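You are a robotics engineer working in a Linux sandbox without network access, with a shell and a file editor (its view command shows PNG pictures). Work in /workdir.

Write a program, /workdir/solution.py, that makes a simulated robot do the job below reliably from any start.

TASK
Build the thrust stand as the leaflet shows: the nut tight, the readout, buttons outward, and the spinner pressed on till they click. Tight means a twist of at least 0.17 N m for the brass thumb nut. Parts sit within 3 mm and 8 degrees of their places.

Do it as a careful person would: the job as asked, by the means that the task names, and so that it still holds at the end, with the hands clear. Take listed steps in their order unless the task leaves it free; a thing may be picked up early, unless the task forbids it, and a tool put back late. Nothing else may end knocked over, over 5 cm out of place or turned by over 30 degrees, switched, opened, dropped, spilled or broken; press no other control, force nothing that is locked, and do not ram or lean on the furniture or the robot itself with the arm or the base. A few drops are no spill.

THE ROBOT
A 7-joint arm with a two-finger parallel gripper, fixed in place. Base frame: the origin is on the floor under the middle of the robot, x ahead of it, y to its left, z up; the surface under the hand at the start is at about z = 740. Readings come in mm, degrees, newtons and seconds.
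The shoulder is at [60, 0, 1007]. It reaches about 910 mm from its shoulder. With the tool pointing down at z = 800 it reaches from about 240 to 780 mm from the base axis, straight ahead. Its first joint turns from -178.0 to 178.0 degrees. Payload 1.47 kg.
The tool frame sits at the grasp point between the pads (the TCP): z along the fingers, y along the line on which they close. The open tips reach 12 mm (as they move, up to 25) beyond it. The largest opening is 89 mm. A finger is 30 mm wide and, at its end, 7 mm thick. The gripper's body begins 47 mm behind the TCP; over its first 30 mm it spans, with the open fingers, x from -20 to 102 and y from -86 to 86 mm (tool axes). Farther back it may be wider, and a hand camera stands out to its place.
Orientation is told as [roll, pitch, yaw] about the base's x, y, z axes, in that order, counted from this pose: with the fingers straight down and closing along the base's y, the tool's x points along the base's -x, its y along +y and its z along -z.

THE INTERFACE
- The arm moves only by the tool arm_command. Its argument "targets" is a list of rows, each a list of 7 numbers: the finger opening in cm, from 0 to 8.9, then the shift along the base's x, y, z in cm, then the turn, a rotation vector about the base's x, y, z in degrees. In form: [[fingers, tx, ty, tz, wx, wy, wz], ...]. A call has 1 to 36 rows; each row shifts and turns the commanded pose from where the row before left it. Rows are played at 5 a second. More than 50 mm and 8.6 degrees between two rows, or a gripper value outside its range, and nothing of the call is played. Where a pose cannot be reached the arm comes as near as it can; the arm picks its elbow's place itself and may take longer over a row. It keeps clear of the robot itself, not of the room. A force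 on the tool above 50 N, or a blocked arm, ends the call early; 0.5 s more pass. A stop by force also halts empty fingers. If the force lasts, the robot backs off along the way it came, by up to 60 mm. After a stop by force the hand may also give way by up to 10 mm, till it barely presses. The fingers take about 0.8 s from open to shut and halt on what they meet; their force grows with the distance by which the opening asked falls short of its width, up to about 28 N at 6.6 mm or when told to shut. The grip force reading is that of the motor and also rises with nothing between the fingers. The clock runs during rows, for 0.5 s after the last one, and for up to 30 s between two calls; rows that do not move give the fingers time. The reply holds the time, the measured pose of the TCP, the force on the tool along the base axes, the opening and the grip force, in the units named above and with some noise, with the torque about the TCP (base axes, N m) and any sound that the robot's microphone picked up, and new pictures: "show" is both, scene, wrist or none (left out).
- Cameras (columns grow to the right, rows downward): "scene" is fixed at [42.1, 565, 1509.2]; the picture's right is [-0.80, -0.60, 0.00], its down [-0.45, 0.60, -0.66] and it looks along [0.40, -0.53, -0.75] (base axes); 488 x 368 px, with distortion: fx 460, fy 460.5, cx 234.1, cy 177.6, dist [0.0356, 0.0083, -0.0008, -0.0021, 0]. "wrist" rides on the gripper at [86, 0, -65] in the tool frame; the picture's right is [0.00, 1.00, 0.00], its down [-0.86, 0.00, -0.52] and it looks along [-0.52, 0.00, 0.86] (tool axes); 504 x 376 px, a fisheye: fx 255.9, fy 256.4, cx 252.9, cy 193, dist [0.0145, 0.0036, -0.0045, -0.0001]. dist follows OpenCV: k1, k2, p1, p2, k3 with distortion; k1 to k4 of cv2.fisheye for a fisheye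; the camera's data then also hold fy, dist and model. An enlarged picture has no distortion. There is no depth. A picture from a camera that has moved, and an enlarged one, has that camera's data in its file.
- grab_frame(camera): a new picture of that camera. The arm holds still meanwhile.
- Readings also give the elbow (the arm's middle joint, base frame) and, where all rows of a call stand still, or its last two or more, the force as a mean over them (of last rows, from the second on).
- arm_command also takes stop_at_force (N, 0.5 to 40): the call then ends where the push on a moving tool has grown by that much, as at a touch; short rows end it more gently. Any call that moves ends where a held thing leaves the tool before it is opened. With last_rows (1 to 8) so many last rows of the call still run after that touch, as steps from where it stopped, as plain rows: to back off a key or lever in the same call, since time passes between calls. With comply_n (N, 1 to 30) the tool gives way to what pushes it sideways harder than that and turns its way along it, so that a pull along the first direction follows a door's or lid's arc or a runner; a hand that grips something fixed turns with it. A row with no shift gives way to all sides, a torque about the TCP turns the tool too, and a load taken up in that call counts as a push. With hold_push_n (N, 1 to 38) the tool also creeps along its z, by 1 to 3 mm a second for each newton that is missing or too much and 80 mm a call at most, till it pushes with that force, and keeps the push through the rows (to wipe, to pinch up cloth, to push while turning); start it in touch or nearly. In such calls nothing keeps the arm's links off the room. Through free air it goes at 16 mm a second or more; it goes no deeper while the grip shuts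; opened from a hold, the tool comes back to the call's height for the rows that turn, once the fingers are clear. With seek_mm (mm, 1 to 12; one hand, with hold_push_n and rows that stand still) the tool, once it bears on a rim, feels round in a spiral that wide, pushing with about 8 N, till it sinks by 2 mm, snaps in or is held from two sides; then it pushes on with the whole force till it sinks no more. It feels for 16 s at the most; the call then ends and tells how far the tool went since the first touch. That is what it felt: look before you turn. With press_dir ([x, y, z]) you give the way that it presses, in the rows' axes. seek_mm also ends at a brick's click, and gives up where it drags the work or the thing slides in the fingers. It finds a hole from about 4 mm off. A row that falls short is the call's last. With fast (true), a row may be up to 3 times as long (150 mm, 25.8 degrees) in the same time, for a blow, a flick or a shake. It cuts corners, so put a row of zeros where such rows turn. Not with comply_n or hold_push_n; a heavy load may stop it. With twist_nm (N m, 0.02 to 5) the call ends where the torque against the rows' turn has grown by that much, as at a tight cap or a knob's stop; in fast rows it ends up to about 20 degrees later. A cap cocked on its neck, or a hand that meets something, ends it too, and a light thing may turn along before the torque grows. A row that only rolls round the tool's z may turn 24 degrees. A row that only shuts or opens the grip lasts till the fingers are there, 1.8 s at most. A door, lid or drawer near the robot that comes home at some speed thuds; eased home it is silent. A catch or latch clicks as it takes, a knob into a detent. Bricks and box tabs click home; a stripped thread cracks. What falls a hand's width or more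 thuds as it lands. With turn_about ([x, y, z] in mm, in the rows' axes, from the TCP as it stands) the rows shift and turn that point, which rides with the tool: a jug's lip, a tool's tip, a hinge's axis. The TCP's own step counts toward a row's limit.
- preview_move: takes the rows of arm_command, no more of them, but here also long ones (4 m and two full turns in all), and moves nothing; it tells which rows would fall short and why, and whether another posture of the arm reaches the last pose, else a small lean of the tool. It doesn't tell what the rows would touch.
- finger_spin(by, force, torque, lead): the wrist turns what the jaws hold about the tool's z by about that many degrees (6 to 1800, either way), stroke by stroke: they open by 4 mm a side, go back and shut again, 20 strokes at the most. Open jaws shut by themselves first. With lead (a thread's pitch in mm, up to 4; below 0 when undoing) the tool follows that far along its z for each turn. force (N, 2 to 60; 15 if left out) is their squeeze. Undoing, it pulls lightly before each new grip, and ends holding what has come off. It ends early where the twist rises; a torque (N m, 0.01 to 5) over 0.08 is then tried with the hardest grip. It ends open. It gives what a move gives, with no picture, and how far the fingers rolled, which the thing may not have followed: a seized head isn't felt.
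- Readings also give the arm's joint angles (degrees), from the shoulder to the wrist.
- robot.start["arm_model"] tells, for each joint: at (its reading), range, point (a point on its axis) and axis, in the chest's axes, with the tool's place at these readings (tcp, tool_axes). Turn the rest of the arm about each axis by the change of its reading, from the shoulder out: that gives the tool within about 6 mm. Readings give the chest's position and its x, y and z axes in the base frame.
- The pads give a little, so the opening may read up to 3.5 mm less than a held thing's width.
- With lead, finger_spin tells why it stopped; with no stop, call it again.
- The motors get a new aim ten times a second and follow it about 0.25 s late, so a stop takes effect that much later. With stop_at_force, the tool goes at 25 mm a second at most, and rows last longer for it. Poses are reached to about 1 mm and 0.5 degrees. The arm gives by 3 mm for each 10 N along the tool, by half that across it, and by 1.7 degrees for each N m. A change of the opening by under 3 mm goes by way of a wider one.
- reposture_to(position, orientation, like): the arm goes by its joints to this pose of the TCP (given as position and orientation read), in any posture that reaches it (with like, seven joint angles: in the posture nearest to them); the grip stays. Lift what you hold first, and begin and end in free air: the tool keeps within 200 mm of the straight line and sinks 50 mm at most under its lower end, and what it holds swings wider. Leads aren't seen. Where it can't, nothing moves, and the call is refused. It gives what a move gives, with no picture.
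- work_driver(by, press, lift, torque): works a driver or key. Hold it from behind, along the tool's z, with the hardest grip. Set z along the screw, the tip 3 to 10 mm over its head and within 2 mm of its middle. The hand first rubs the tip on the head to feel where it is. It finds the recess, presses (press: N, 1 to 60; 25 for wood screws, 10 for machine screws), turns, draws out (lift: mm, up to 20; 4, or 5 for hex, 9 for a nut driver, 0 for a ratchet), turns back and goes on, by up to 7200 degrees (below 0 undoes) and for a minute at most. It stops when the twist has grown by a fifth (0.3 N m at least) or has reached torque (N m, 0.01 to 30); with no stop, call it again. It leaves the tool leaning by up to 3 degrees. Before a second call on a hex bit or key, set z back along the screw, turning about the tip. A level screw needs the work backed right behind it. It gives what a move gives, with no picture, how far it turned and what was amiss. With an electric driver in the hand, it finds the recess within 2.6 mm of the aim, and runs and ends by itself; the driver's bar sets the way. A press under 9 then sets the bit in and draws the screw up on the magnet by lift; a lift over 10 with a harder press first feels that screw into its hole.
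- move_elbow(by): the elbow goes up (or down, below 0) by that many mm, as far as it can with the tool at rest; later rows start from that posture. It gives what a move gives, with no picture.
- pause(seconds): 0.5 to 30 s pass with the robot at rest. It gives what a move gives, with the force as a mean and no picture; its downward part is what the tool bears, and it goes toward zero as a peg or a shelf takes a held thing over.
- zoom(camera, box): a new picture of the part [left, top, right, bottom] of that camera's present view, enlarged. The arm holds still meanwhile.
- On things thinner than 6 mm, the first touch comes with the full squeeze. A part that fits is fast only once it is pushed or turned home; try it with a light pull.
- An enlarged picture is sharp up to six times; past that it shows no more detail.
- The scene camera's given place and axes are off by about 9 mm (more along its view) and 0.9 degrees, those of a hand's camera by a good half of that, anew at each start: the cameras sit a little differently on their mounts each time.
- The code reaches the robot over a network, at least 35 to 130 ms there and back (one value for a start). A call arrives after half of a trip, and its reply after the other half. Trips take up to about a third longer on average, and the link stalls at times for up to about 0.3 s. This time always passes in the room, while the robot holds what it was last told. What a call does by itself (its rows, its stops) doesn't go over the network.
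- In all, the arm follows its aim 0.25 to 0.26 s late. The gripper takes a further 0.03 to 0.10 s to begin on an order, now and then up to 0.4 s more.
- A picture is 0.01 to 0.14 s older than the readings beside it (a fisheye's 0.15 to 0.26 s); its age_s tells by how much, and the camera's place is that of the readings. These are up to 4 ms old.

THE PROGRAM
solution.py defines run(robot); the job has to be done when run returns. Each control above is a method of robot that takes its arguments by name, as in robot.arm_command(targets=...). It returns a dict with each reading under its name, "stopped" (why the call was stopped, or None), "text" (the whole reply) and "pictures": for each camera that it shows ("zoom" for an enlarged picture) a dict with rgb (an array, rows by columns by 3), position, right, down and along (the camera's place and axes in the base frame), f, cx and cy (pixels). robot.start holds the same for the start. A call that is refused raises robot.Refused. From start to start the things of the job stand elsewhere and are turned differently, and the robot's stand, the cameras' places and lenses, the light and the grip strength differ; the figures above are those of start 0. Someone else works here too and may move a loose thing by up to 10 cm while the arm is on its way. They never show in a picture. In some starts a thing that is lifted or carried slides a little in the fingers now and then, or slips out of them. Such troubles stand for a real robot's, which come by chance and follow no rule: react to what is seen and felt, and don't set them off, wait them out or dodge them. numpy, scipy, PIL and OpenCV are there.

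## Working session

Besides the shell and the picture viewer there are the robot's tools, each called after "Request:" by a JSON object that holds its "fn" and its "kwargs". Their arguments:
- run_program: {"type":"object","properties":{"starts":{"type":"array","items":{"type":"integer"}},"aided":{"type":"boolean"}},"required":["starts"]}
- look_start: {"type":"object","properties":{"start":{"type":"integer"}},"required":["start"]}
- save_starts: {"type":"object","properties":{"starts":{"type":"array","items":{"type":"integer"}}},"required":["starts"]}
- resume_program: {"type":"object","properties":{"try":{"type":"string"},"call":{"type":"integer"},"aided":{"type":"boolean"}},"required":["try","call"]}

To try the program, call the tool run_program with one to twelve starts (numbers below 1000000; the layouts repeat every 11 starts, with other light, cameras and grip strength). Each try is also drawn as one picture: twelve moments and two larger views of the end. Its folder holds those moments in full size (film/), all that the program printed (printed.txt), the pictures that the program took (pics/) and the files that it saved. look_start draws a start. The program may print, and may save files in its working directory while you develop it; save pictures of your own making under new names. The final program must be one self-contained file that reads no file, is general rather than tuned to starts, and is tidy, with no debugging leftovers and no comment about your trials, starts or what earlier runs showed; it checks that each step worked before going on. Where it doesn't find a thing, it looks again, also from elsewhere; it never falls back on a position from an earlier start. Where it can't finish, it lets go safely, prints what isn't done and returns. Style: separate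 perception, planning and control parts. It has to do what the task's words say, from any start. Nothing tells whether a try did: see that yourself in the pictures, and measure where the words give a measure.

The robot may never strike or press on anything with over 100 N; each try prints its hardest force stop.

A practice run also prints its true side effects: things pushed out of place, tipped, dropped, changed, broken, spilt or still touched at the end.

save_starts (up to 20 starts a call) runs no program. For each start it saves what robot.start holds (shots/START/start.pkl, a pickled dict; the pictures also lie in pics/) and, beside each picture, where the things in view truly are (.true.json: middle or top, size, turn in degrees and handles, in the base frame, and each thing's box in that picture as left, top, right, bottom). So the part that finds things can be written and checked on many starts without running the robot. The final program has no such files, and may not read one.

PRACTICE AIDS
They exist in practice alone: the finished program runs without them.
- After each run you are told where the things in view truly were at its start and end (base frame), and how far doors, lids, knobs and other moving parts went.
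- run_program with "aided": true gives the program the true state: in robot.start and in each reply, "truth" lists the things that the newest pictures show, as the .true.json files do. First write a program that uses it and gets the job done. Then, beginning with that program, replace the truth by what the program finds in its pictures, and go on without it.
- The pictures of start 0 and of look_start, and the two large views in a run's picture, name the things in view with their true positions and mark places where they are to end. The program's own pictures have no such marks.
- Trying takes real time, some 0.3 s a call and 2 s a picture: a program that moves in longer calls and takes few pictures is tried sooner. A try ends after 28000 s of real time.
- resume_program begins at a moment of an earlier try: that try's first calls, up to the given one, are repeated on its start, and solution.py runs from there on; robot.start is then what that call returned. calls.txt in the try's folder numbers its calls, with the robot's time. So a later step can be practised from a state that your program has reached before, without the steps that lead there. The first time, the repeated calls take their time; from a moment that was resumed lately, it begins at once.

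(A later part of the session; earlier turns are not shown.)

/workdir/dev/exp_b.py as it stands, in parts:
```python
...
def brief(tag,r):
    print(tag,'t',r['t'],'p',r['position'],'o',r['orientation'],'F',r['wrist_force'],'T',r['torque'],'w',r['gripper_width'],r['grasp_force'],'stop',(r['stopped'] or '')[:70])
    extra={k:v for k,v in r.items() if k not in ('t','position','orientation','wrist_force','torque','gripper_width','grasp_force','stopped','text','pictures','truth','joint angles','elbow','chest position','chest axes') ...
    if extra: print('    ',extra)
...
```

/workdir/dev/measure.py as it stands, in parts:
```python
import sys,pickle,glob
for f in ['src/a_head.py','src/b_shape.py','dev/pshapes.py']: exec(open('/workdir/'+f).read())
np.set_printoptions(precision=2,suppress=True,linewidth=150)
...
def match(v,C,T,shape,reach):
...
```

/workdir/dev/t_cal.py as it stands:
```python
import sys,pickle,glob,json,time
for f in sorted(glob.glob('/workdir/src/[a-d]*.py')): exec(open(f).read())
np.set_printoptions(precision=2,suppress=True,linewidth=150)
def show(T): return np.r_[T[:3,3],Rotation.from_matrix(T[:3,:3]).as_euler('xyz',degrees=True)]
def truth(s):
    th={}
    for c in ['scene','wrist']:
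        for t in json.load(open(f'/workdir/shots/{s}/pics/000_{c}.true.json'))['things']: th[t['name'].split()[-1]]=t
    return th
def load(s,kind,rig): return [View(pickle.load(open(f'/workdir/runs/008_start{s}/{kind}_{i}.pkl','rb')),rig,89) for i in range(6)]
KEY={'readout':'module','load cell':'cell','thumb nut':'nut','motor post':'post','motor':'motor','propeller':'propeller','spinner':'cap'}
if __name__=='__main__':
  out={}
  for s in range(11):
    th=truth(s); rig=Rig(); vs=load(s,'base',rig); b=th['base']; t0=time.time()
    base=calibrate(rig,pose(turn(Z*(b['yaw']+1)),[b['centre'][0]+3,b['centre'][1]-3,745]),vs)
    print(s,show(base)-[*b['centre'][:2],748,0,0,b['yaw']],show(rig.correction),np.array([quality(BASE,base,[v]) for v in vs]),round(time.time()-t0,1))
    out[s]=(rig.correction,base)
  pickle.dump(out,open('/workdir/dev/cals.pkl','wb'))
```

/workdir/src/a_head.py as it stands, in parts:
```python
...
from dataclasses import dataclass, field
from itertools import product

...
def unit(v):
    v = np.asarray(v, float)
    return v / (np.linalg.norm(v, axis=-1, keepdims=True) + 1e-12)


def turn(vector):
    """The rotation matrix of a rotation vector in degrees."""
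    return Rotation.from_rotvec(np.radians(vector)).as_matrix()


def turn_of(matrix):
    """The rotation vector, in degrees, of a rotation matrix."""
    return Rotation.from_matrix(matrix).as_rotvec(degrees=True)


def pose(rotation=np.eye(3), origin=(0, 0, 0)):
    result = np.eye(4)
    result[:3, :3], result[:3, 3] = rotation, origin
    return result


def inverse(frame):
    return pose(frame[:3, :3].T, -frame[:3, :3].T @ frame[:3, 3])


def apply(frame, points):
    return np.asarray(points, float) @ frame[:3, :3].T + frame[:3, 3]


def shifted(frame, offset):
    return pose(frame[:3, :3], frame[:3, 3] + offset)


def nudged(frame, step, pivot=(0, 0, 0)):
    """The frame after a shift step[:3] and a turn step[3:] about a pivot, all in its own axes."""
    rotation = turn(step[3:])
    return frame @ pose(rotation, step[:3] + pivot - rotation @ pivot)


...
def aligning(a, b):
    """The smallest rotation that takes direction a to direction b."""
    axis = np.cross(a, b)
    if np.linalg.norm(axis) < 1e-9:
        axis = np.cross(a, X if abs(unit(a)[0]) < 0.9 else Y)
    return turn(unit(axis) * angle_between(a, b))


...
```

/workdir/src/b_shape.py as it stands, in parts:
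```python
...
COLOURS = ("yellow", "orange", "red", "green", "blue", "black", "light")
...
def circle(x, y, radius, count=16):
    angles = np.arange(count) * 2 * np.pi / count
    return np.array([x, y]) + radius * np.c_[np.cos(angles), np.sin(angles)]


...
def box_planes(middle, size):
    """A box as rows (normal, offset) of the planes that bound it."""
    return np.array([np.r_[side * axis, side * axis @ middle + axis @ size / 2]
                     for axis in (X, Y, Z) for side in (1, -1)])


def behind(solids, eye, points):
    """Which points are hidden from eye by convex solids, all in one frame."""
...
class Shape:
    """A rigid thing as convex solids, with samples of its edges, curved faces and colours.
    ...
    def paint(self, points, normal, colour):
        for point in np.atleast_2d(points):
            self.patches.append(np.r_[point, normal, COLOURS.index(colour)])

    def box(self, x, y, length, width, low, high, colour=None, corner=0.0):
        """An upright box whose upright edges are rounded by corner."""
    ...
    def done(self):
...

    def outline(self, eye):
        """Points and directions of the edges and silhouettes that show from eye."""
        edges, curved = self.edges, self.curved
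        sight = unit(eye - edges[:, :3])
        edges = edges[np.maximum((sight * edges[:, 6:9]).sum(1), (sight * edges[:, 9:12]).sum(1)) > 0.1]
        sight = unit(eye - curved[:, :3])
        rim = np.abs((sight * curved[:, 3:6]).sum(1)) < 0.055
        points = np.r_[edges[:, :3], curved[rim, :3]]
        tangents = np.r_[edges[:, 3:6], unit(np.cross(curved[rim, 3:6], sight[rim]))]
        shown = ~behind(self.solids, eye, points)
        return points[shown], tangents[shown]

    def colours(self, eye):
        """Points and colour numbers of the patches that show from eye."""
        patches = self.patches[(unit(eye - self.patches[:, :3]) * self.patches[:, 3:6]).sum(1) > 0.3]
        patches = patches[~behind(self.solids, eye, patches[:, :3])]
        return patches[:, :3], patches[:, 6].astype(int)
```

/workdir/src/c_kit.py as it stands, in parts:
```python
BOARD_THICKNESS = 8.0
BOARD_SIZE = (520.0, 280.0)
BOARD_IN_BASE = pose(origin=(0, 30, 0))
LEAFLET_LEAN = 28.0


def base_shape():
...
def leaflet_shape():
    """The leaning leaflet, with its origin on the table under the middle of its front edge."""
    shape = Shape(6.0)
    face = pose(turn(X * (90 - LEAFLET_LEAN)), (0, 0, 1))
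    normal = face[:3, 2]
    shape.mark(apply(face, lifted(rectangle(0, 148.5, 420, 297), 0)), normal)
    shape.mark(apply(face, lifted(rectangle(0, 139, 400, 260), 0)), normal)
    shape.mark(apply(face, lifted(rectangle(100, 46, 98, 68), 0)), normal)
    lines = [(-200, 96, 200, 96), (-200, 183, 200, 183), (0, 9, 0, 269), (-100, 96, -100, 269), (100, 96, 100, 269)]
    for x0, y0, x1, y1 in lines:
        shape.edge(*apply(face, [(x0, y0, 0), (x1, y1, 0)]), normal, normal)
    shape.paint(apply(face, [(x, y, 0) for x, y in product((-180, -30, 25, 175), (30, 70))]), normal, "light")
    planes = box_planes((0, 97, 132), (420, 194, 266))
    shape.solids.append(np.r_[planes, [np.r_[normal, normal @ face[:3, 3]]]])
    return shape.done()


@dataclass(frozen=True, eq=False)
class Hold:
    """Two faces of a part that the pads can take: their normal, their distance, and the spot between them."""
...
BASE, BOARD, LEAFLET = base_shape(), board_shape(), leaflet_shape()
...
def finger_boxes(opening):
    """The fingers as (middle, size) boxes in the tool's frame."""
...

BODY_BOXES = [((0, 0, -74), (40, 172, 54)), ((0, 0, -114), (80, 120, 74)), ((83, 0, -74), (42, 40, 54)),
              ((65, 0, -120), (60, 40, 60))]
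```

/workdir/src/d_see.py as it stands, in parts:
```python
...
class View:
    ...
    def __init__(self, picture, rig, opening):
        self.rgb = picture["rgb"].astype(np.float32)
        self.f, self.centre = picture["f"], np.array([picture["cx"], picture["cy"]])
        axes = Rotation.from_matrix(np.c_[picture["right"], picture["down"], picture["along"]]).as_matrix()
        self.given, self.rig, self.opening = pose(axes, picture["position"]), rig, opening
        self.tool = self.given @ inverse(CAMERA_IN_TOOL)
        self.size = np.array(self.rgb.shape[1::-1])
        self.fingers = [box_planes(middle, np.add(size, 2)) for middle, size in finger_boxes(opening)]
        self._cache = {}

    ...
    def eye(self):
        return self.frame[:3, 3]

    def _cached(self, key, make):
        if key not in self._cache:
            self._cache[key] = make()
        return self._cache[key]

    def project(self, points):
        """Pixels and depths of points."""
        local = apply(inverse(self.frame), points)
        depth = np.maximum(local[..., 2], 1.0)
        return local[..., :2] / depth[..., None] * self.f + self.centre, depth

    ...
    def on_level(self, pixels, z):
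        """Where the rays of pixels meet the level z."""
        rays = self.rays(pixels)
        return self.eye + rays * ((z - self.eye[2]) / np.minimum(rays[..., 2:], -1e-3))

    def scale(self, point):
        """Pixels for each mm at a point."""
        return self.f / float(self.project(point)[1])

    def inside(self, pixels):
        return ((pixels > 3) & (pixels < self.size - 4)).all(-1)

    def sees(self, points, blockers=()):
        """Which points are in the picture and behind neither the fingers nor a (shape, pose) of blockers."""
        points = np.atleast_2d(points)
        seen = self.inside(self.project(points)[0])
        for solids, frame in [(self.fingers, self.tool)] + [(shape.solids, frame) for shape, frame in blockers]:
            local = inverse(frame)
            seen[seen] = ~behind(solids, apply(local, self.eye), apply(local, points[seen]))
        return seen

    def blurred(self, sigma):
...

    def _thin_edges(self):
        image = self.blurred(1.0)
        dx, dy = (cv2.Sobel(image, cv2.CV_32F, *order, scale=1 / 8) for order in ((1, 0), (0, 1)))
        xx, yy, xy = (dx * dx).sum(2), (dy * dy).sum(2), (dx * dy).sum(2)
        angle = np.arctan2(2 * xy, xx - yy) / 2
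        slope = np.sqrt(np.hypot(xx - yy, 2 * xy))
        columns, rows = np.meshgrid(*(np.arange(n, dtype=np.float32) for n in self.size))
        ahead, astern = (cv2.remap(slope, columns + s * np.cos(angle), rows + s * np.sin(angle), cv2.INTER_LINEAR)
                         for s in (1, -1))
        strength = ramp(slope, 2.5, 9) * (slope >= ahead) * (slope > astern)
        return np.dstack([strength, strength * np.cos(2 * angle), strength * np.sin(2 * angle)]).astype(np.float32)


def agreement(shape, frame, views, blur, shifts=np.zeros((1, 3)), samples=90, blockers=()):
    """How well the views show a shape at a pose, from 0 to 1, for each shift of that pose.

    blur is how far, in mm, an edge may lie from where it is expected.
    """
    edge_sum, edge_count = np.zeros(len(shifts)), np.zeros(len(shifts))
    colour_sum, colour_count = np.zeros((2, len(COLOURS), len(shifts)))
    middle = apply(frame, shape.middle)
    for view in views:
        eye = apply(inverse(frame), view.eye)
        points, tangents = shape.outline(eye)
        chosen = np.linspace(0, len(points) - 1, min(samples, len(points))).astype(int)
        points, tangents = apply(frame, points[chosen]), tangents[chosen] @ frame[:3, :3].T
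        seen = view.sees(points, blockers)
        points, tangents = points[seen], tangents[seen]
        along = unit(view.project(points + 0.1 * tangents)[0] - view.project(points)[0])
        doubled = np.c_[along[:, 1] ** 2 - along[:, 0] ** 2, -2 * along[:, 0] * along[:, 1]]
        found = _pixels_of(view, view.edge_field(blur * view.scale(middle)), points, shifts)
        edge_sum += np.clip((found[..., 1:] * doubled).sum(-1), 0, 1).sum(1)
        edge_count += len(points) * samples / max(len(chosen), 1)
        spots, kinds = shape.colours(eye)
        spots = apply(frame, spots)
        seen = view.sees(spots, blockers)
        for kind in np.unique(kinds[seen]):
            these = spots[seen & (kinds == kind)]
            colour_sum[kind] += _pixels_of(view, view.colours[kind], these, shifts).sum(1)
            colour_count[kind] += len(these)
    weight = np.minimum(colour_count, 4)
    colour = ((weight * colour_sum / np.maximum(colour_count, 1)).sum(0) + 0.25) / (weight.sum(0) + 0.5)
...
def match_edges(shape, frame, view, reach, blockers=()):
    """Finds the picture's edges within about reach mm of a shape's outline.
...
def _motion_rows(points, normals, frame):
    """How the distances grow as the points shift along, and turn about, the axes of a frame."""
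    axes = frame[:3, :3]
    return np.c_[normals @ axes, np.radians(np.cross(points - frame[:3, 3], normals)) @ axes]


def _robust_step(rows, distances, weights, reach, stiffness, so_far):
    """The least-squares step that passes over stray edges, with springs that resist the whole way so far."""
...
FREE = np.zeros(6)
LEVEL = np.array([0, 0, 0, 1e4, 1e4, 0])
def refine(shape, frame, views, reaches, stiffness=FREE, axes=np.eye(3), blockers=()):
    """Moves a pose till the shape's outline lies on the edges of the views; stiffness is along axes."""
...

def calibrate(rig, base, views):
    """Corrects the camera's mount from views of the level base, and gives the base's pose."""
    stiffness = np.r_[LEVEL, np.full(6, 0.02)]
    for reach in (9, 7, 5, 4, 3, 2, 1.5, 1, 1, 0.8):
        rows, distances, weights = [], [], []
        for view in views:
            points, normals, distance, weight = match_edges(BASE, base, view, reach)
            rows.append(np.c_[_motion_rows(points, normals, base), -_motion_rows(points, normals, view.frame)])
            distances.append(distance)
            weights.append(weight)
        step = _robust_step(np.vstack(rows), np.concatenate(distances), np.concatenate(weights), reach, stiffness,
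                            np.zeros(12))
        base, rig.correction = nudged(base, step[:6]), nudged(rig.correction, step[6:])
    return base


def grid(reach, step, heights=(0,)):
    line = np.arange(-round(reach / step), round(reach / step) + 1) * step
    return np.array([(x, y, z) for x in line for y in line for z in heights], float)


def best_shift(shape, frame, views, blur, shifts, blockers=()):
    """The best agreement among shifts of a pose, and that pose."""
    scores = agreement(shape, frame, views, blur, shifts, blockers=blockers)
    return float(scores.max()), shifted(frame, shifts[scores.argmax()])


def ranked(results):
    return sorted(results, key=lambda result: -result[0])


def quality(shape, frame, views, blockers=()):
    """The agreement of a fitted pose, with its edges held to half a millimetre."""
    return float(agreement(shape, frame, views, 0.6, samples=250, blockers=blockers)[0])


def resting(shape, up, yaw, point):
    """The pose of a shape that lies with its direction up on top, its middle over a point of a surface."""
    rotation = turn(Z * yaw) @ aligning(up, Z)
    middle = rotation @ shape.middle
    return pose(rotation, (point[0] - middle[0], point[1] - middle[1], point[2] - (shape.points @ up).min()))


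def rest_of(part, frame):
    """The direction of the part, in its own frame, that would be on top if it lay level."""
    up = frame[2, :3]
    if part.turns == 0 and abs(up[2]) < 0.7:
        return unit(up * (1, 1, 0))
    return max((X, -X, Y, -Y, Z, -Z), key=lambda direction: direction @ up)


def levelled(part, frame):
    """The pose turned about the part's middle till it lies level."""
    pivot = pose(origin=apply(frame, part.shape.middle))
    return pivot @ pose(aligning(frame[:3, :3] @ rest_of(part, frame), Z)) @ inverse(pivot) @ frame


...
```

View /tmp/m.png

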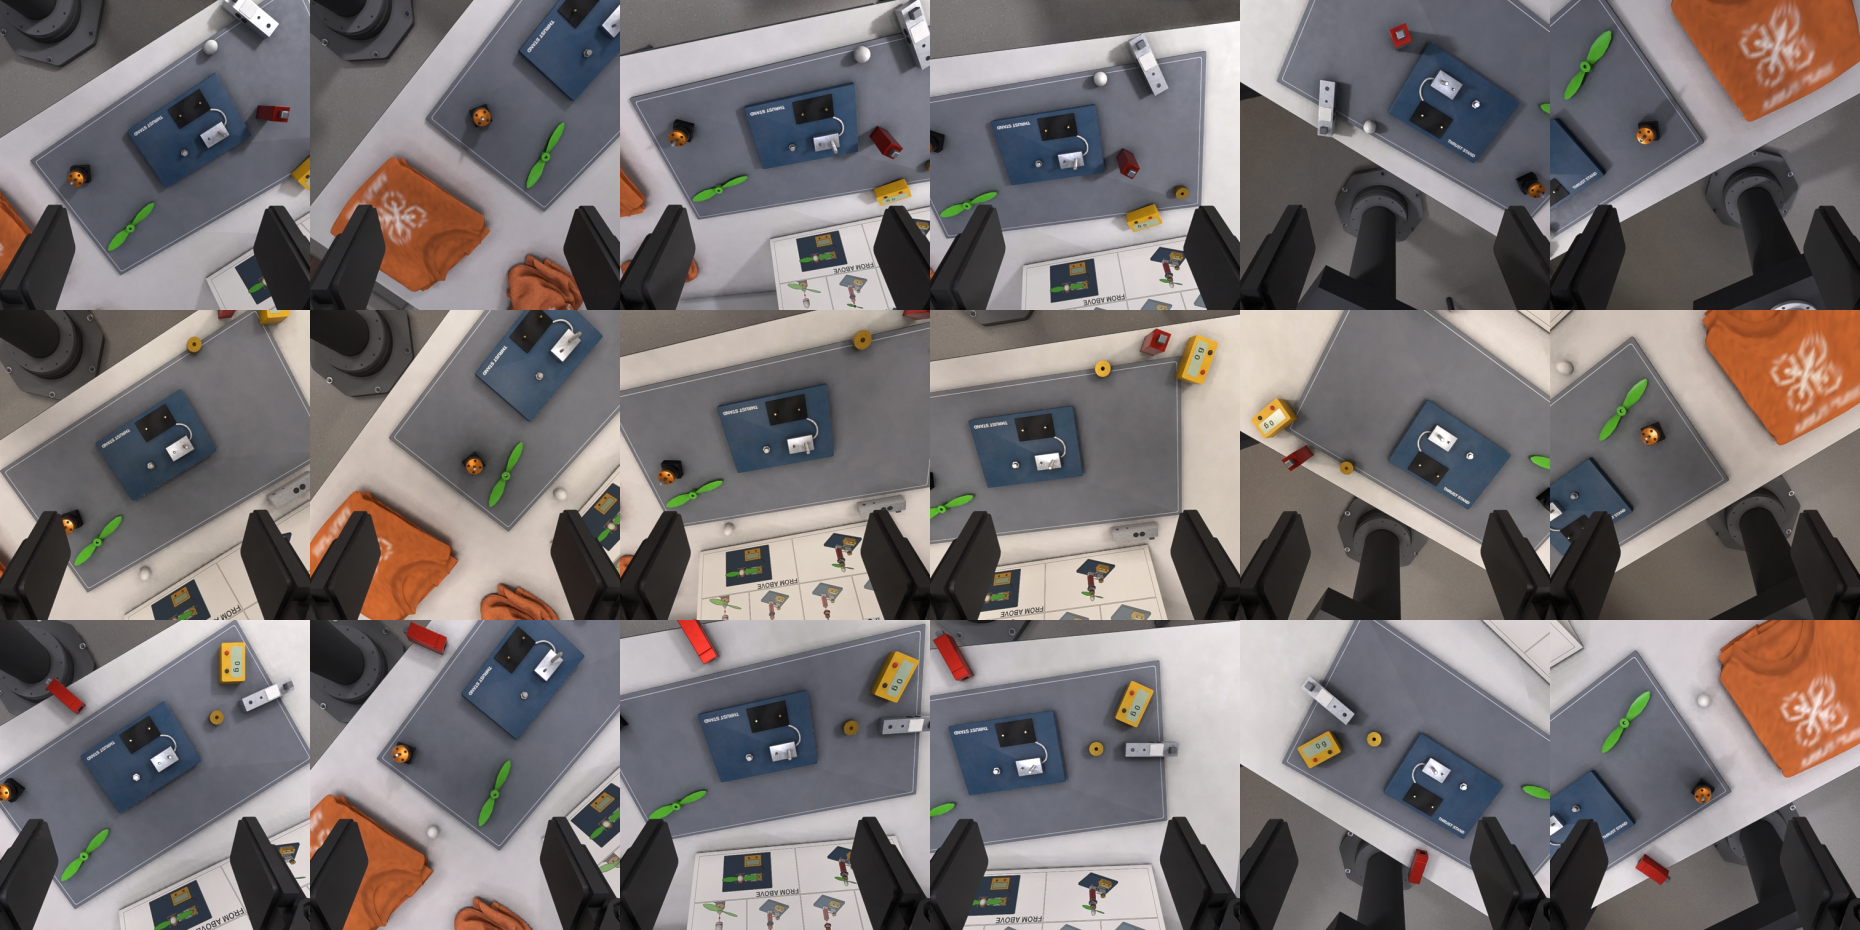

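```bash
cd /workdir; python3 - <<'E'
s=open('src/b_shape.py').read()
s=s.replace('''    def outline(self, eye):
        """Points and directions of the edges and silhouettes that show from eye."""''','''    def outline(self, eye, samples=None):
        """Points and directions of the edges and silhouettes that show from eye; samples thins them out."""''')
s=s.replace('''        shown = ~behind(self.solids, eye, points)
        return points[shown], tangents[shown]''','''        if samples and len(points) > samples:
            chosen = np.linspace(0, len(points) - 1, samples).astype(int)
            points, tangents = points[chosen], tangents[chosen]
        shown = ~behind(self.solids, eye, points)
        return points[shown], tangents[shown]''')
open('src/b_shape.py','w').write(s)

s=open('src/c_kit.py').read()
s=s.replace('BOARD_IN_BASE = pose(origin=(0, 30, 0))\n','')
s=s.replace('''    planes = box_planes((0, 97, 132)''','''    shape.paint(apply(face, [(x, y, 0) for x, y in product((58, 142), (18, 74))]), normal, "blue")
    planes = box_planes((0, 97, 132)''')
open('src/c_kit.py','w').write(s)

s=open('src/d_see.py').read()
s=s[:s.index('def calibrate(')]
s=s.replace('''        points = np.atleast_2d(points)
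        seen = self.inside(self.project(points)[0])
        for solids, frame in [(self.fingers, self.tool)] + [(shape.solids, frame) for shape, frame in blockers]:
            local = inverse(frame)
            seen[seen] = ~behind(solids, apply(local, self.eye), apply(local, points[seen]))
        return seen
''','''        points = np.atleast_2d(points)
        pixels = self.project(points)[0]
        seen = self.inside(pixels)
        if np.any(seen):
            seen[seen] = unhidden(self.eye, points[seen], [(self.fingers, self.tool)] + list(blockers))
        return seen
''')
s=s.replace('''        self.fingers = [box_planes(middle, np.add(size, 2)) for middle, size in finger_boxes(opening)]
''','''        self.fingers = fingers_shape(round(opening))
''')
s=s.replace('''@dataclass
class Rig:''','''def unhidden(eye, points, blockers):
    """Which points can be seen from eye past the (shape, pose) pairs of blockers."""
    seen = np.ones(len(points), bool)
    rays = points - eye
    lengths = (rays * rays).sum(1)
    for shape, frame in blockers:
        offset = apply(frame, shape.middle) - eye
        nearest = rays * np.clip(rays @ offset / lengths, 0, 1)[:, None] - offset
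        close = seen & ((nearest * nearest).sum(1) < shape.radius ** 2)
        if close.any():
            local = inverse(frame)
            seen[close] = ~behind(shape.solids, apply(local, eye), apply(local, points[close]))
    return seen


@dataclass
class Rig:''')
s=s.replace('''        points, tangents = shape.outline(eye)
        chosen = np.linspace(0, len(points) - 1, min(samples, len(points))).astype(int)
        points, tangents = apply(frame, points[chosen]), tangents[chosen] @ frame[:3, :3].T
        seen = view.sees(points, blockers)
''','''        points, tangents = shape.outline(eye, samples)
        points, tangents = apply(frame, points), tangents @ frame[:3, :3].T
        seen = view.sees(points, blockers)
''').replace('''        edge_count += len(points) * samples / max(len(chosen), 1)
''','''        edge_count += len(points)
''').replace("edge_sum, edge_count = np.zeros(len(shifts)), np.zeros(len(shifts))","edge_sum, edge_count = np.zeros(len(shifts)), 0")
s=s.replace('''    def _thin_edges(self):''','''    def corners(self, sigma):
        """How strongly edges of more than one direction meet within about sigma pixels."""
        field = cv2.GaussianBlur(self._cached("edges", self._thin_edges), (0, 0), sigma) * sigma
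        return field[..., 0] - np.hypot(field[..., 1], field[..., 2])

    def _thin_edges(self):''')
s+='''def grid(reach, step, heights=(0,)):
    line = np.arange(-round(reach / step), round(reach / step) + 1) * step
    return np.array([(x, y, z) for x in line for y in line for z in heights], float)


def best_shift(shape, frame, views, blur, shifts, blockers=()):
    """The best agreement among shifts of a pose, and that pose."""
    scores = agreement(shape, frame, views, blur, shifts, blockers=blockers)
    return float(scores.max()), shifted(frame, shifts[scores.argmax()])


def ranked(results):
    return sorted(results, key=lambda result: -result[0])


def quality(shape, frame, views, blockers=(), blur=0.6):
    """The agreement of a fitted pose, with its edges held to about half a millimetre."""
    return float(agreement(shape, frame, views, blur, samples=250, blockers=blockers)[0])


def turned_about(frame, pivot, rotation):
    return pose(rotation, pivot - rotation @ pivot) @ frame


def calibrate(rig, base, views):
    """Corrects the camera's mount from views of the level base, and gives the base's pose."""
    fits = []
    for view in views:
        shifts = grid(15, 1.5) @ view.frame[:3, :3].T
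        fit = best_shift(BASE, base, [view], 2.0, shifts)[1]
        fits.append(refine(BASE, fit, [view], (4, 3, 2, 1.5, 1.2), np.array([0, 0, 0, 1, 1, 1.0])))
    for reach in (1.5, 1.2, 0.8, 0.8):
        matches = []
        for view, fit in zip(views, fits):
            points, normals, _, weights = match_edges(BASE, fit, view, reach)
            matches.append((apply(inverse(fit), points), normals @ view.frame[:3, :3], weights))
        for spread in (12, 4, reach):
            rows, distances = [], []
            for view, (points, normals, _) in zip(views, matches):
                points, normals = apply(base, points), normals @ view.frame[:3, :3].T
                rows.append(np.c_[_motion_rows(points, normals, base), -_motion_rows(points, normals, view.frame)])
                distances.append(((points - view.eye) * normals).sum(1))
            weights = np.concatenate([match[2] for match in matches])
            step = _robust_step(np.vstack(rows), np.concatenate(distances), weights, spread,
                                np.r_[LEVEL, FREE], np.zeros(12))
            base, rig.correction = nudged(base, step[:6]), nudged(rig.correction, step[6:])
        fits = [base] * len(views)
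    return turned_about(base, base[:3, 3], aligning(base[:3, 2], Z))


class Floor:
    """A level grid over all that the arm can reach, onto which pictures are laid."""
    STEP = 5.0

    def __init__(self, views, z, blockers=()):
        xs, ys = np.arange(100, 1100, self.STEP), np.arange(-900, 900, self.STEP)
        self.points = np.dstack(np.meshgrid(xs, ys, indexing="ij") + (np.full((len(xs), len(ys)), float(z)),))
        flat = self.points.reshape(-1, 3)
        self.views = views
        self.seen = [view.sees(flat, blockers).reshape(self.points.shape[:2]) for view in views]
        self.pixels = [view.project(self.points)[0].astype(np.float32) for view in views]

    def mean(self, image_of):
        """The mean over the views of image_of(view, pixels for each mm)."""
        total = 0
        for view, seen, pixels in zip(self.views, self.seen, self.pixels):
            image = image_of(view, view.scale(view.on_level(view.size / 2, self.points[0, 0, 2])))
            total = total + seen * cv2.remap(image, pixels[..., 0], pixels[..., 1], cv2.INTER_LINEAR)
        return total / (np.sum(self.seen, 0) + 0.2)

    def colour(self, name, spread):
        index = COLOURS.index(name)
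        return self.mean(lambda view, scale: cv2.GaussianBlur(view.colours[index], (0, 0), spread * scale))

    def peaks(self, scores, apart, least):
        """The points of the local maxima of scores, the highest first."""
        size = 2 * int(apart / self.STEP) + 1
        top = (scores >= cv2.dilate(scores, np.ones((size, size), np.uint8))) & (scores > least)
        return self.points[top][np.argsort(-scores[top])]


def nearest_views(views, point, count, blockers=()):
    """Up to count views that show a point, those that show it best first."""
    around = point + grid(12, 12)
    merits = [(view.sees(around, blockers).mean() * view.scale(point), index) for index, view in enumerate(views)]
    return [views[index] for merit, index in ranked(merits)[:count] if merit > 0]


def find_base(views, table):
    """The pose of the base, found by its blue plate, or None."""
    floor, fits = Floor(views, table + 23), []
    for spot in floor.peaks(floor.colour("blue", 45), 100, 0.15)[:2]:
        near = nearest_views(views, spot, 4)
        starts = [pose(turn(Z * yaw), (spot[0], spot[1], table + BOARD_THICKNESS)) for yaw in range(0, 360, 6)]
        frame = ranked(best_shift(BASE, start, near, 4, grid(36, 4)) for start in starts)[0][1]
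        frame = refine(BASE, frame, near, (9, 7, 5, 4), LEVEL)
        fits.append((quality(BASE, frame, near, blur=3), frame))
    fits = ranked(fits)
    return fits[0][1] if fits and fits[0][0] > 0.25 else None


def find_flat(shape, starts, views, reach, blockers):
    """The (quality, pose) of a big thing that stands level within reach of one of the starts."""
    results = ranked(best_shift(shape, start, views, 7, grid(reach, 9), blockers) for start in starts)
    fits = []
    for _, frame in results[:3]:
        pivot = apply(frame, shape.middle)
        turns = [turned_about(frame, pivot, turn(Z * yaw)) for yaw in (-2, -1, 0, 1, 2)]
        frame = ranked(best_shift(shape, start, views, 2.5, grid(15, 2.5), blockers) for start in turns)[0][1]
        frame = refine(shape, frame, views, (5, 3, 2), LEVEL + 1e4 * np.eye(6)[2], blockers=blockers)
        fits.append((quality(shape, frame, views, blockers, blur=1.5), frame))
    return ranked(fits)[0]


def find_board(views, base):
    starts = [base @ pose(turn(Z * yaw)) for yaw in range(-12, 13, 3)]
    return find_flat(BOARD, starts, views, 90, [(BASE, base)])[1]


def find_leaflet(views, base):
    """The pose of the leaflet, which leans behind the board, or None."""
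    places = product(range(-20, 21, 4), (-120, 0, 120))
    starts = [base @ pose(turn(Z * yaw), (x, 250, -BOARD_THICKNESS)) for yaw, x in places]
    score, frame = find_flat(LEAFLET, starts, views, 100, ())
    return frame if score > 0.2 else None


def find_clutter(views, table, blockers):
    """The points of the table that are covered by coloured things too big to be parts of the kit."""
    floor = Floor(views, table + CLUTTER_HEIGHT / 2, blockers)
    cover = floor.mean(lambda view, _: view.colours[:COLOURS.index("blue")].max(0))
    discs = [cv2.getStructuringElement(cv2.MORPH_ELLIPSE, (size, size)) for size in (3, 13)]
    mask = cv2.morphologyEx((cover > 0.4).astype(np.uint8), cv2.MORPH_CLOSE, discs[0])
    for contour in cv2.findContours(mask, cv2.RETR_EXTERNAL, cv2.CHAIN_APPROX_SIMPLE)[0]:
        cv2.drawContours(mask, [contour], 0, 1, cv2.FILLED)
    return floor.points[cv2.morphologyEx(mask, cv2.MORPH_OPEN, discs[1]) > 0]


def likely_spots(part, floor):
    """Where a part may lie, the likeliest first: by its colour, or by edges alone where it has none."""
    if part.colour:
        return floor.peaks(floor.colour(part.colour, 9), 25, 0.04)
    return floor.peaks(floor.mean(lambda view, scale: view.corners(11 * scale)), 25, 0.03)


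def resting(shape, up, yaw, point):
    """The pose of a shape that lies with its direction up on top, its middle over a point of a surface."""
    rotation = turn(Z * yaw) @ aligning(up, Z)
    middle = rotation @ shape.middle
    return pose(rotation, (point[0] - middle[0], point[1] - middle[1], point[2] - (shape.points @ up).min()))


def rest_of(part, frame):
    """The direction of the part, in its own frame, that would be on top if it lay level."""
    up = frame[2, :3]
    if part.turns == 0 and abs(up[2]) < 0.7:
        return unit(up * (1, 1, 0))
    return max((X, -X, Y, -Y, Z, -Z), key=lambda direction: direction @ up)


def levelled(part, frame):
    """The pose turned about the part's middle till it lies level."""
    return turned_about(frame, apply(frame, part.shape.middle), aligning(frame[:3, :3] @ rest_of(part, frame), Z))


def rough_poses(part, point, levels, views, reach, blockers, rests):
    """(Agreement, pose) of a part that rests on one of levels within reach of a point, the best first."""
    shape, results = part.shape, []
    blur = float(np.clip(shape.radius / 9, 1.5, 3))
    shifts = grid(reach, 1.3 * blur, np.subtract(levels, levels[0]))
    for up in rests:
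        span = 360 if abs(up[2]) < 0.99 else 360 / part.turns if part.turns else 1
        for yaw in np.arange(0, span, 10 if shape.radius > 25 else 15):
            frame = resting(shape, up, yaw, (point[0], point[1], levels[0]))
            results.append(best_shift(shape, frame, views, blur, shifts, blockers))
    return ranked(results)


def polish(part, frame, views, blockers, reaches=(3, 2, 1.3, 0.8, 0.8)):
    """Fits a part both level and freely, and gives the quality and pose of the one that the views bear out."""
    free = refine(part.shape, frame, views, reaches, blockers=blockers)
    level = refine(part.shape, levelled(part, free), views, reaches[1:], LEVEL, blockers=blockers)
    free_quality, level_quality = (quality(part.shape, fit, views, blockers) for fit in (free, level))
    return (free_quality, free) if free_quality > level_quality + 0.05 else (level_quality, level)


def exact_pose(part, rough, views, blockers):
    """The best (quality, pose) that grows out of rough poses when the part may also lie aslant."""
    shape, seeds, fits = part.shape, [], []
    for _, frame in rough:
        if len(seeds) < 4 and all(np.linalg.norm(turn_of(frame[:3, :3] @ s[:3, :3].T)) > 25 for s in seeds):
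            seeds.append(frame)
    blur = float(np.clip(shape.radius / 15, 1, 1.5))
    shifts = grid(3.5 * blur, 1.2 * blur, np.arange(-3, 4) * 1.2 * blur)
    for seed in seeds:
        leans = [turned_about(seed, apply(seed, shape.middle), turn(lean)) for lean in grid(12, 12)]
        fits.append(ranked(best_shift(shape, lean, views, blur, shifts, blockers) for lean in leans)[0])
    fits = ranked(fits)
    return ranked(polish(part, frame, views, blockers) for score, frame in fits if score > 0.75 * fits[0][0])[0]


'''
open('src/d_see.py','w').write(s)

s=open('src/c_kit.py').read()
s=s.replace("LEAFLET_LEAN = 28.0\n","LEAFLET_LEAN = 28.0\nCLUTTER_HEIGHT = 50.0\n")
s=s.replace('''BODY_BOXES =''','''@cache
def fingers_shape(opening):
    """The fingers, a little enlarged, as something that hides what lies behind it."""
    shape = Shape(50.0)
    for middle, size in finger_boxes(opening):
        shape.box(middle[0], middle[1], size[0] + 2, size[1] + 2, middle[2] - size[2] / 2 - 1, middle[2] + size[2] / 2 + 1)
    return shape.done()


BODY_BOXES =''')
open('src/c_kit.py','w').write(s)
s=open('src/a_head.py').read()
s=s.replace("from itertools","from functools import cache\nfrom itertools")
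open('src/a_head.py','w').write(s)
E
cat > dev/t_survey.py <<'E'
exec(open('/workdir/dev/t_cal.py').read().split("if __name__")[0])
LEAF={0:(763,102,-93),1:(880,131,-98),2:(892,254,-93),3:(888,241,-83),4:(812,337,-88),5:(832,98,-97),7:(926,170,-88),9:(852,76,-89),10:(749,-15,-89)}
out={}
for s in [int(a) for a in sys.argv[1:]] or range(11):
    th=truth(s); rig=Rig(); wide=load(s,'wide',rig); vs=load(s,'base',rig); b=th['base']; t0=time.time()
    base=find_base(wide,740); t1=time.time()
    e0=show(base)-[*b['centre'][:2],748,0,0,b['yaw']]
    base=calibrate(rig,base,vs); t2=time.time()
    print(s,e0,(show(base)-[*b['centre'][:2],748,0,0,b['yaw']])[[0,1,2,5]],show(rig.correction),np.array([quality(BASE,base,[v]) for v in vs]))
    board=find_board(wide,base); t3=time.time(); leaf=find_leaflet(wide,base); t4=time.time()
    print('   board',show(inverse(base)@board)[[0,1,5]],'leaf',None if leaf is None else np.r_[apply(leaf,[0,96.5,0])[:2],show(leaf)[5],quality(LEAFLET,leaf,wide,blur=1.5)],LEAF.get(s),np.diff([t0,t1,t2,t3,t4]))
    out[s]=(rig.correction,base,board,leaf)
pickle.dump(out,open('/workdir/dev/cals.pkl','wb'))
E
python3 dev/t_survey.py
```

```text
0 [-3.45 -3.14  9.48  0.    0.   -0.58] [ 1.12 -0.05 -0.02 -0.55] [3.34 1.14 7.68 0.01 0.05 0.19] [0.58 0.56 0.58 0.59 0.64 0.63]
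   board [ 0.67 29.53  0.12] leaf [765.31 101.34 -93.26   0.5 ] (763, 102, -93) [5.75 2.   2.19 2.82]
1 [-6.25  2.31  2.01 -0.    0.   -0.95] [-1.76  0.84  0.25 -0.01] [-1.08 -0.87  2.21 -0.67  0.2  -0.77] [0.62 0.62 0.63 0.68 0.56 0.67]
   board [-0.21 29.3  -0.06] leaf [881.21 132.57 -98.19   0.59] (880, 131, -98) [5.72 1.57 2.11 3.07]
2 [-0.53 -9.37 -4.09 -0.    0.    0.49] [0.39 0.97 0.11 0.41] [ 4.01  3.14 -9.55  0.27  0.83  0.38] [0.5  0.55 0.36 0.51 0.24 0.53]
   board [ 0.21 30.04  0.03] leaf [895.24 253.27 -92.86   0.49] (892, 254, -93) [6.02 1.4  2.   2.48]
3 [ 0.15  2.88 -1.49 -0.    0.   -0.03] [ 0.19  1.14 -0.2  -0.05] [-1.47  3.09 -1.18  0.26 -0.09 -0.04] [0.53 0.54 0.39 0.54 0.28 0.56]
   board [ 0.21 29.85  0.04] leaf [889.99 241.44 -82.08   0.48] (888, 241, -83) [5.46 1.42 1.89 2.43]
4 [  5.16  -1.25 -11.76  -0.     0.    -1.13] [-0.38 -0.53 -0.14 -0.21] [ 0.08 -3.15 -8.92  0.09 -0.09 -0.72] [0.51 0.49 0.49 0.6  0.49 0.58]
   board [-0.39 29.7  -0.09] leaf [815.13 337.83 -87.98   0.49] (812, 337, -88) [5.53 1.43 1.85 2.48]
5 [-2.05 -0.11 -6.81 -0.   -0.   -0.31] [-0.62  0.45  0.15 -0.27] [ -0.32   5.64 -11.5    0.42   0.3    0.28] [0.66 0.62 0.66 0.67 0.71 0.68]
   board [-0.73 29.92  0.01] leaf [833.8   98.08 -96.51   0.59] (832, 98, -97) [5.61 1.8  2.09 2.66]
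6 [ 4.5   4.22 -0.98  0.   -0.   -0.17] [-1.14  1.27  0.38  0.01] [-5.78  1.77 -6.27  0.69  0.24 -0.42] [0.46 0.5  0.19 0.23 0.17 0.27]
   board [-0.2  29.82 -0.14] leaf [991.61 331.67 -83.18   0.43] None [5.59 1.22 2.09 2.3 ]Traceback (most recent call last):
  File "/workdir/dev/t_survey.py", line 7, in <module>
    e0=show(base)-[*b['centre'][:2],748,0,0,b['yaw']]
       ~~~~^^^^^^
  File "<string>", line 4, in show
TypeError: 'NoneType' object is not subscriptable
```

```bash
cd /workdir; cat >> dev/t_cal.py <<'E'
def overlay(view,items,size=None):
    im=view.rgb.astype(np.uint8).copy(); im=cv2.resize(im,None,fx=2,fy=2,interpolation=cv2.INTER_CUBIC)
    for shape,frame in items:
        pts,_=shape.outline(apply(inverse(frame),view.eye)); pts=apply(frame,pts); pts=pts[view.sees(pts)] if len(pts) else pts
        for u in view.project(pts)[0]: cv2.circle(im,(int(round(2*u[0]+.5)),int(round(2*u[1]+.5))),2,(255,0,255),-1)
    return cv2.resize(im,(size,size),interpolation=cv2.INTER_AREA) if size else im
def sheet(ims,cols,name='/tmp/m.png'):
    ims=list(ims); ims+=[np.zeros_like(ims[0])]*(-len(ims)%cols)
    cv2.imwrite(name,np.vstack([np.hstack(ims[i:i+cols]) for i in range(0,len(ims),cols)])[:,:,::-1])
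E
python3 - <<'E'
s=open('/workdir/dev/t_cal.py').read()
a=s.index("if __name__"); b=s.index("def overlay")
open('/workdir/dev/lib.py','w').write(s[:a]+s[b:])
import os; os.remove('/workdir/dev/t_cal.py')
t=open('/workdir/dev/t_survey.py').read().replace("""open('/workdir/dev/t_cal.py').read().split("if __name__")[0]""","open('/workdir/dev/lib.py').read()")
open('/workdir/dev/t_survey.py','w').write(t)
exec(open('/workdir/dev/lib.py').read())
s=6; rig=Rig(); wide=load(s,'wide',rig); vs=load(s,'base',rig)
base=calibrate(rig,find_base(wide,740),vs)
for i,v in enumerate(vs):
    p=pickle.load(open(f'/workdir/runs/008_start{s}/base_{i}.pkl','rb'))
    fit=refine(BASE,base,[v],(2,1.5,1,0.8),np.array([0,0,0,1e4,1e4,1e4]))
    print(i,p['reading']['joint angles'],p.get('age_s'),(fit-base)[:3,3]@v.frame[:3,:3],quality(BASE,fit,[v]))
sheet([overlay(v,[(BASE,base)],560) for v in vs],3)
for s in range(11):
    rig=Rig(); wide=load(s,'wide',rig); c=np.array(truth(s)['base']['centre']); c[2]=763
    u=wide[0].project(c+[[0,-60,0],[30,-60,0],[-20,70,0]])[0].astype(int)
    hsv=cv2.cvtColor(wide[0].rgb/255,cv2.COLOR_RGB2HSV)
    ub=wide[0].project(c+[[90,0,-15]])[0].astype(int)
    print(s,hsv[u[:,1],u[:,0]].mean(0),'board',hsv[ub[:,1],ub[:,0]].mean(0))
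E
```

```text
0 [144.1, -28.2, -119.3, 108.6, -37.4, 66.9, 134.0] 0.236 [-0.12  0.14  0.92] 0.46838320707268266
1 [103.6, -42.8, -103.8, 115.6, -14.5, 55.2, 97.8] 0.203 [ 0.03 -0.01 -0.13] 0.505851160142238
2 [135.0, -49.6, -105.4, 95.9, -43.8, 82.3, 41.2] 0.215 [ 0.04 -0.12 -0.04] 0.18516999970289633
3 [156.6, -52.9, -106.3, 95.6, -67.4, 99.9, -24.9] 0.204 [-0.17  0.06  0.02] 0.23983996093754015
4 [110.5, -66.9, -83.0, 111.7, -56.5, 78.4, -44.9] 0.214 [-0.05 -0.03 -0.01] 0.1699029126213592
5 [113.4, -64.3, -80.7, 128.0, -78.7, 78.9, -93.0] 0.236 [-0.53  0.18  0.32] 0.2684208064201808
0 [211.81   0.4    0.34] board [228.     0.06   0.32]
1 [217.71   0.51   0.37] board [227.37   0.19   0.38]
2 [214.83   0.41   0.36] board [228.     0.1    0.39]
3 [214.31   0.45   0.36] board [229.09   0.12   0.37]
4 [213.1    0.44   0.35] board [223.64   0.12   0.37]
5 [213.16   0.5    0.35] board [217.89   0.19   0.38]
6 [213.5    0.43   0.34] board [234.55   0.11   0.4 ]
7 [209.54   0.36   0.32] board [330.     0.02   0.35]
8 [214.43   0.34   0.35] board [315.     0.04   0.36]
9 [214.96   0.42   0.3 ] board [240.     0.09   0.37]
10 [213.8    0.43   0.36] board [232.5    0.08   0.38]
```

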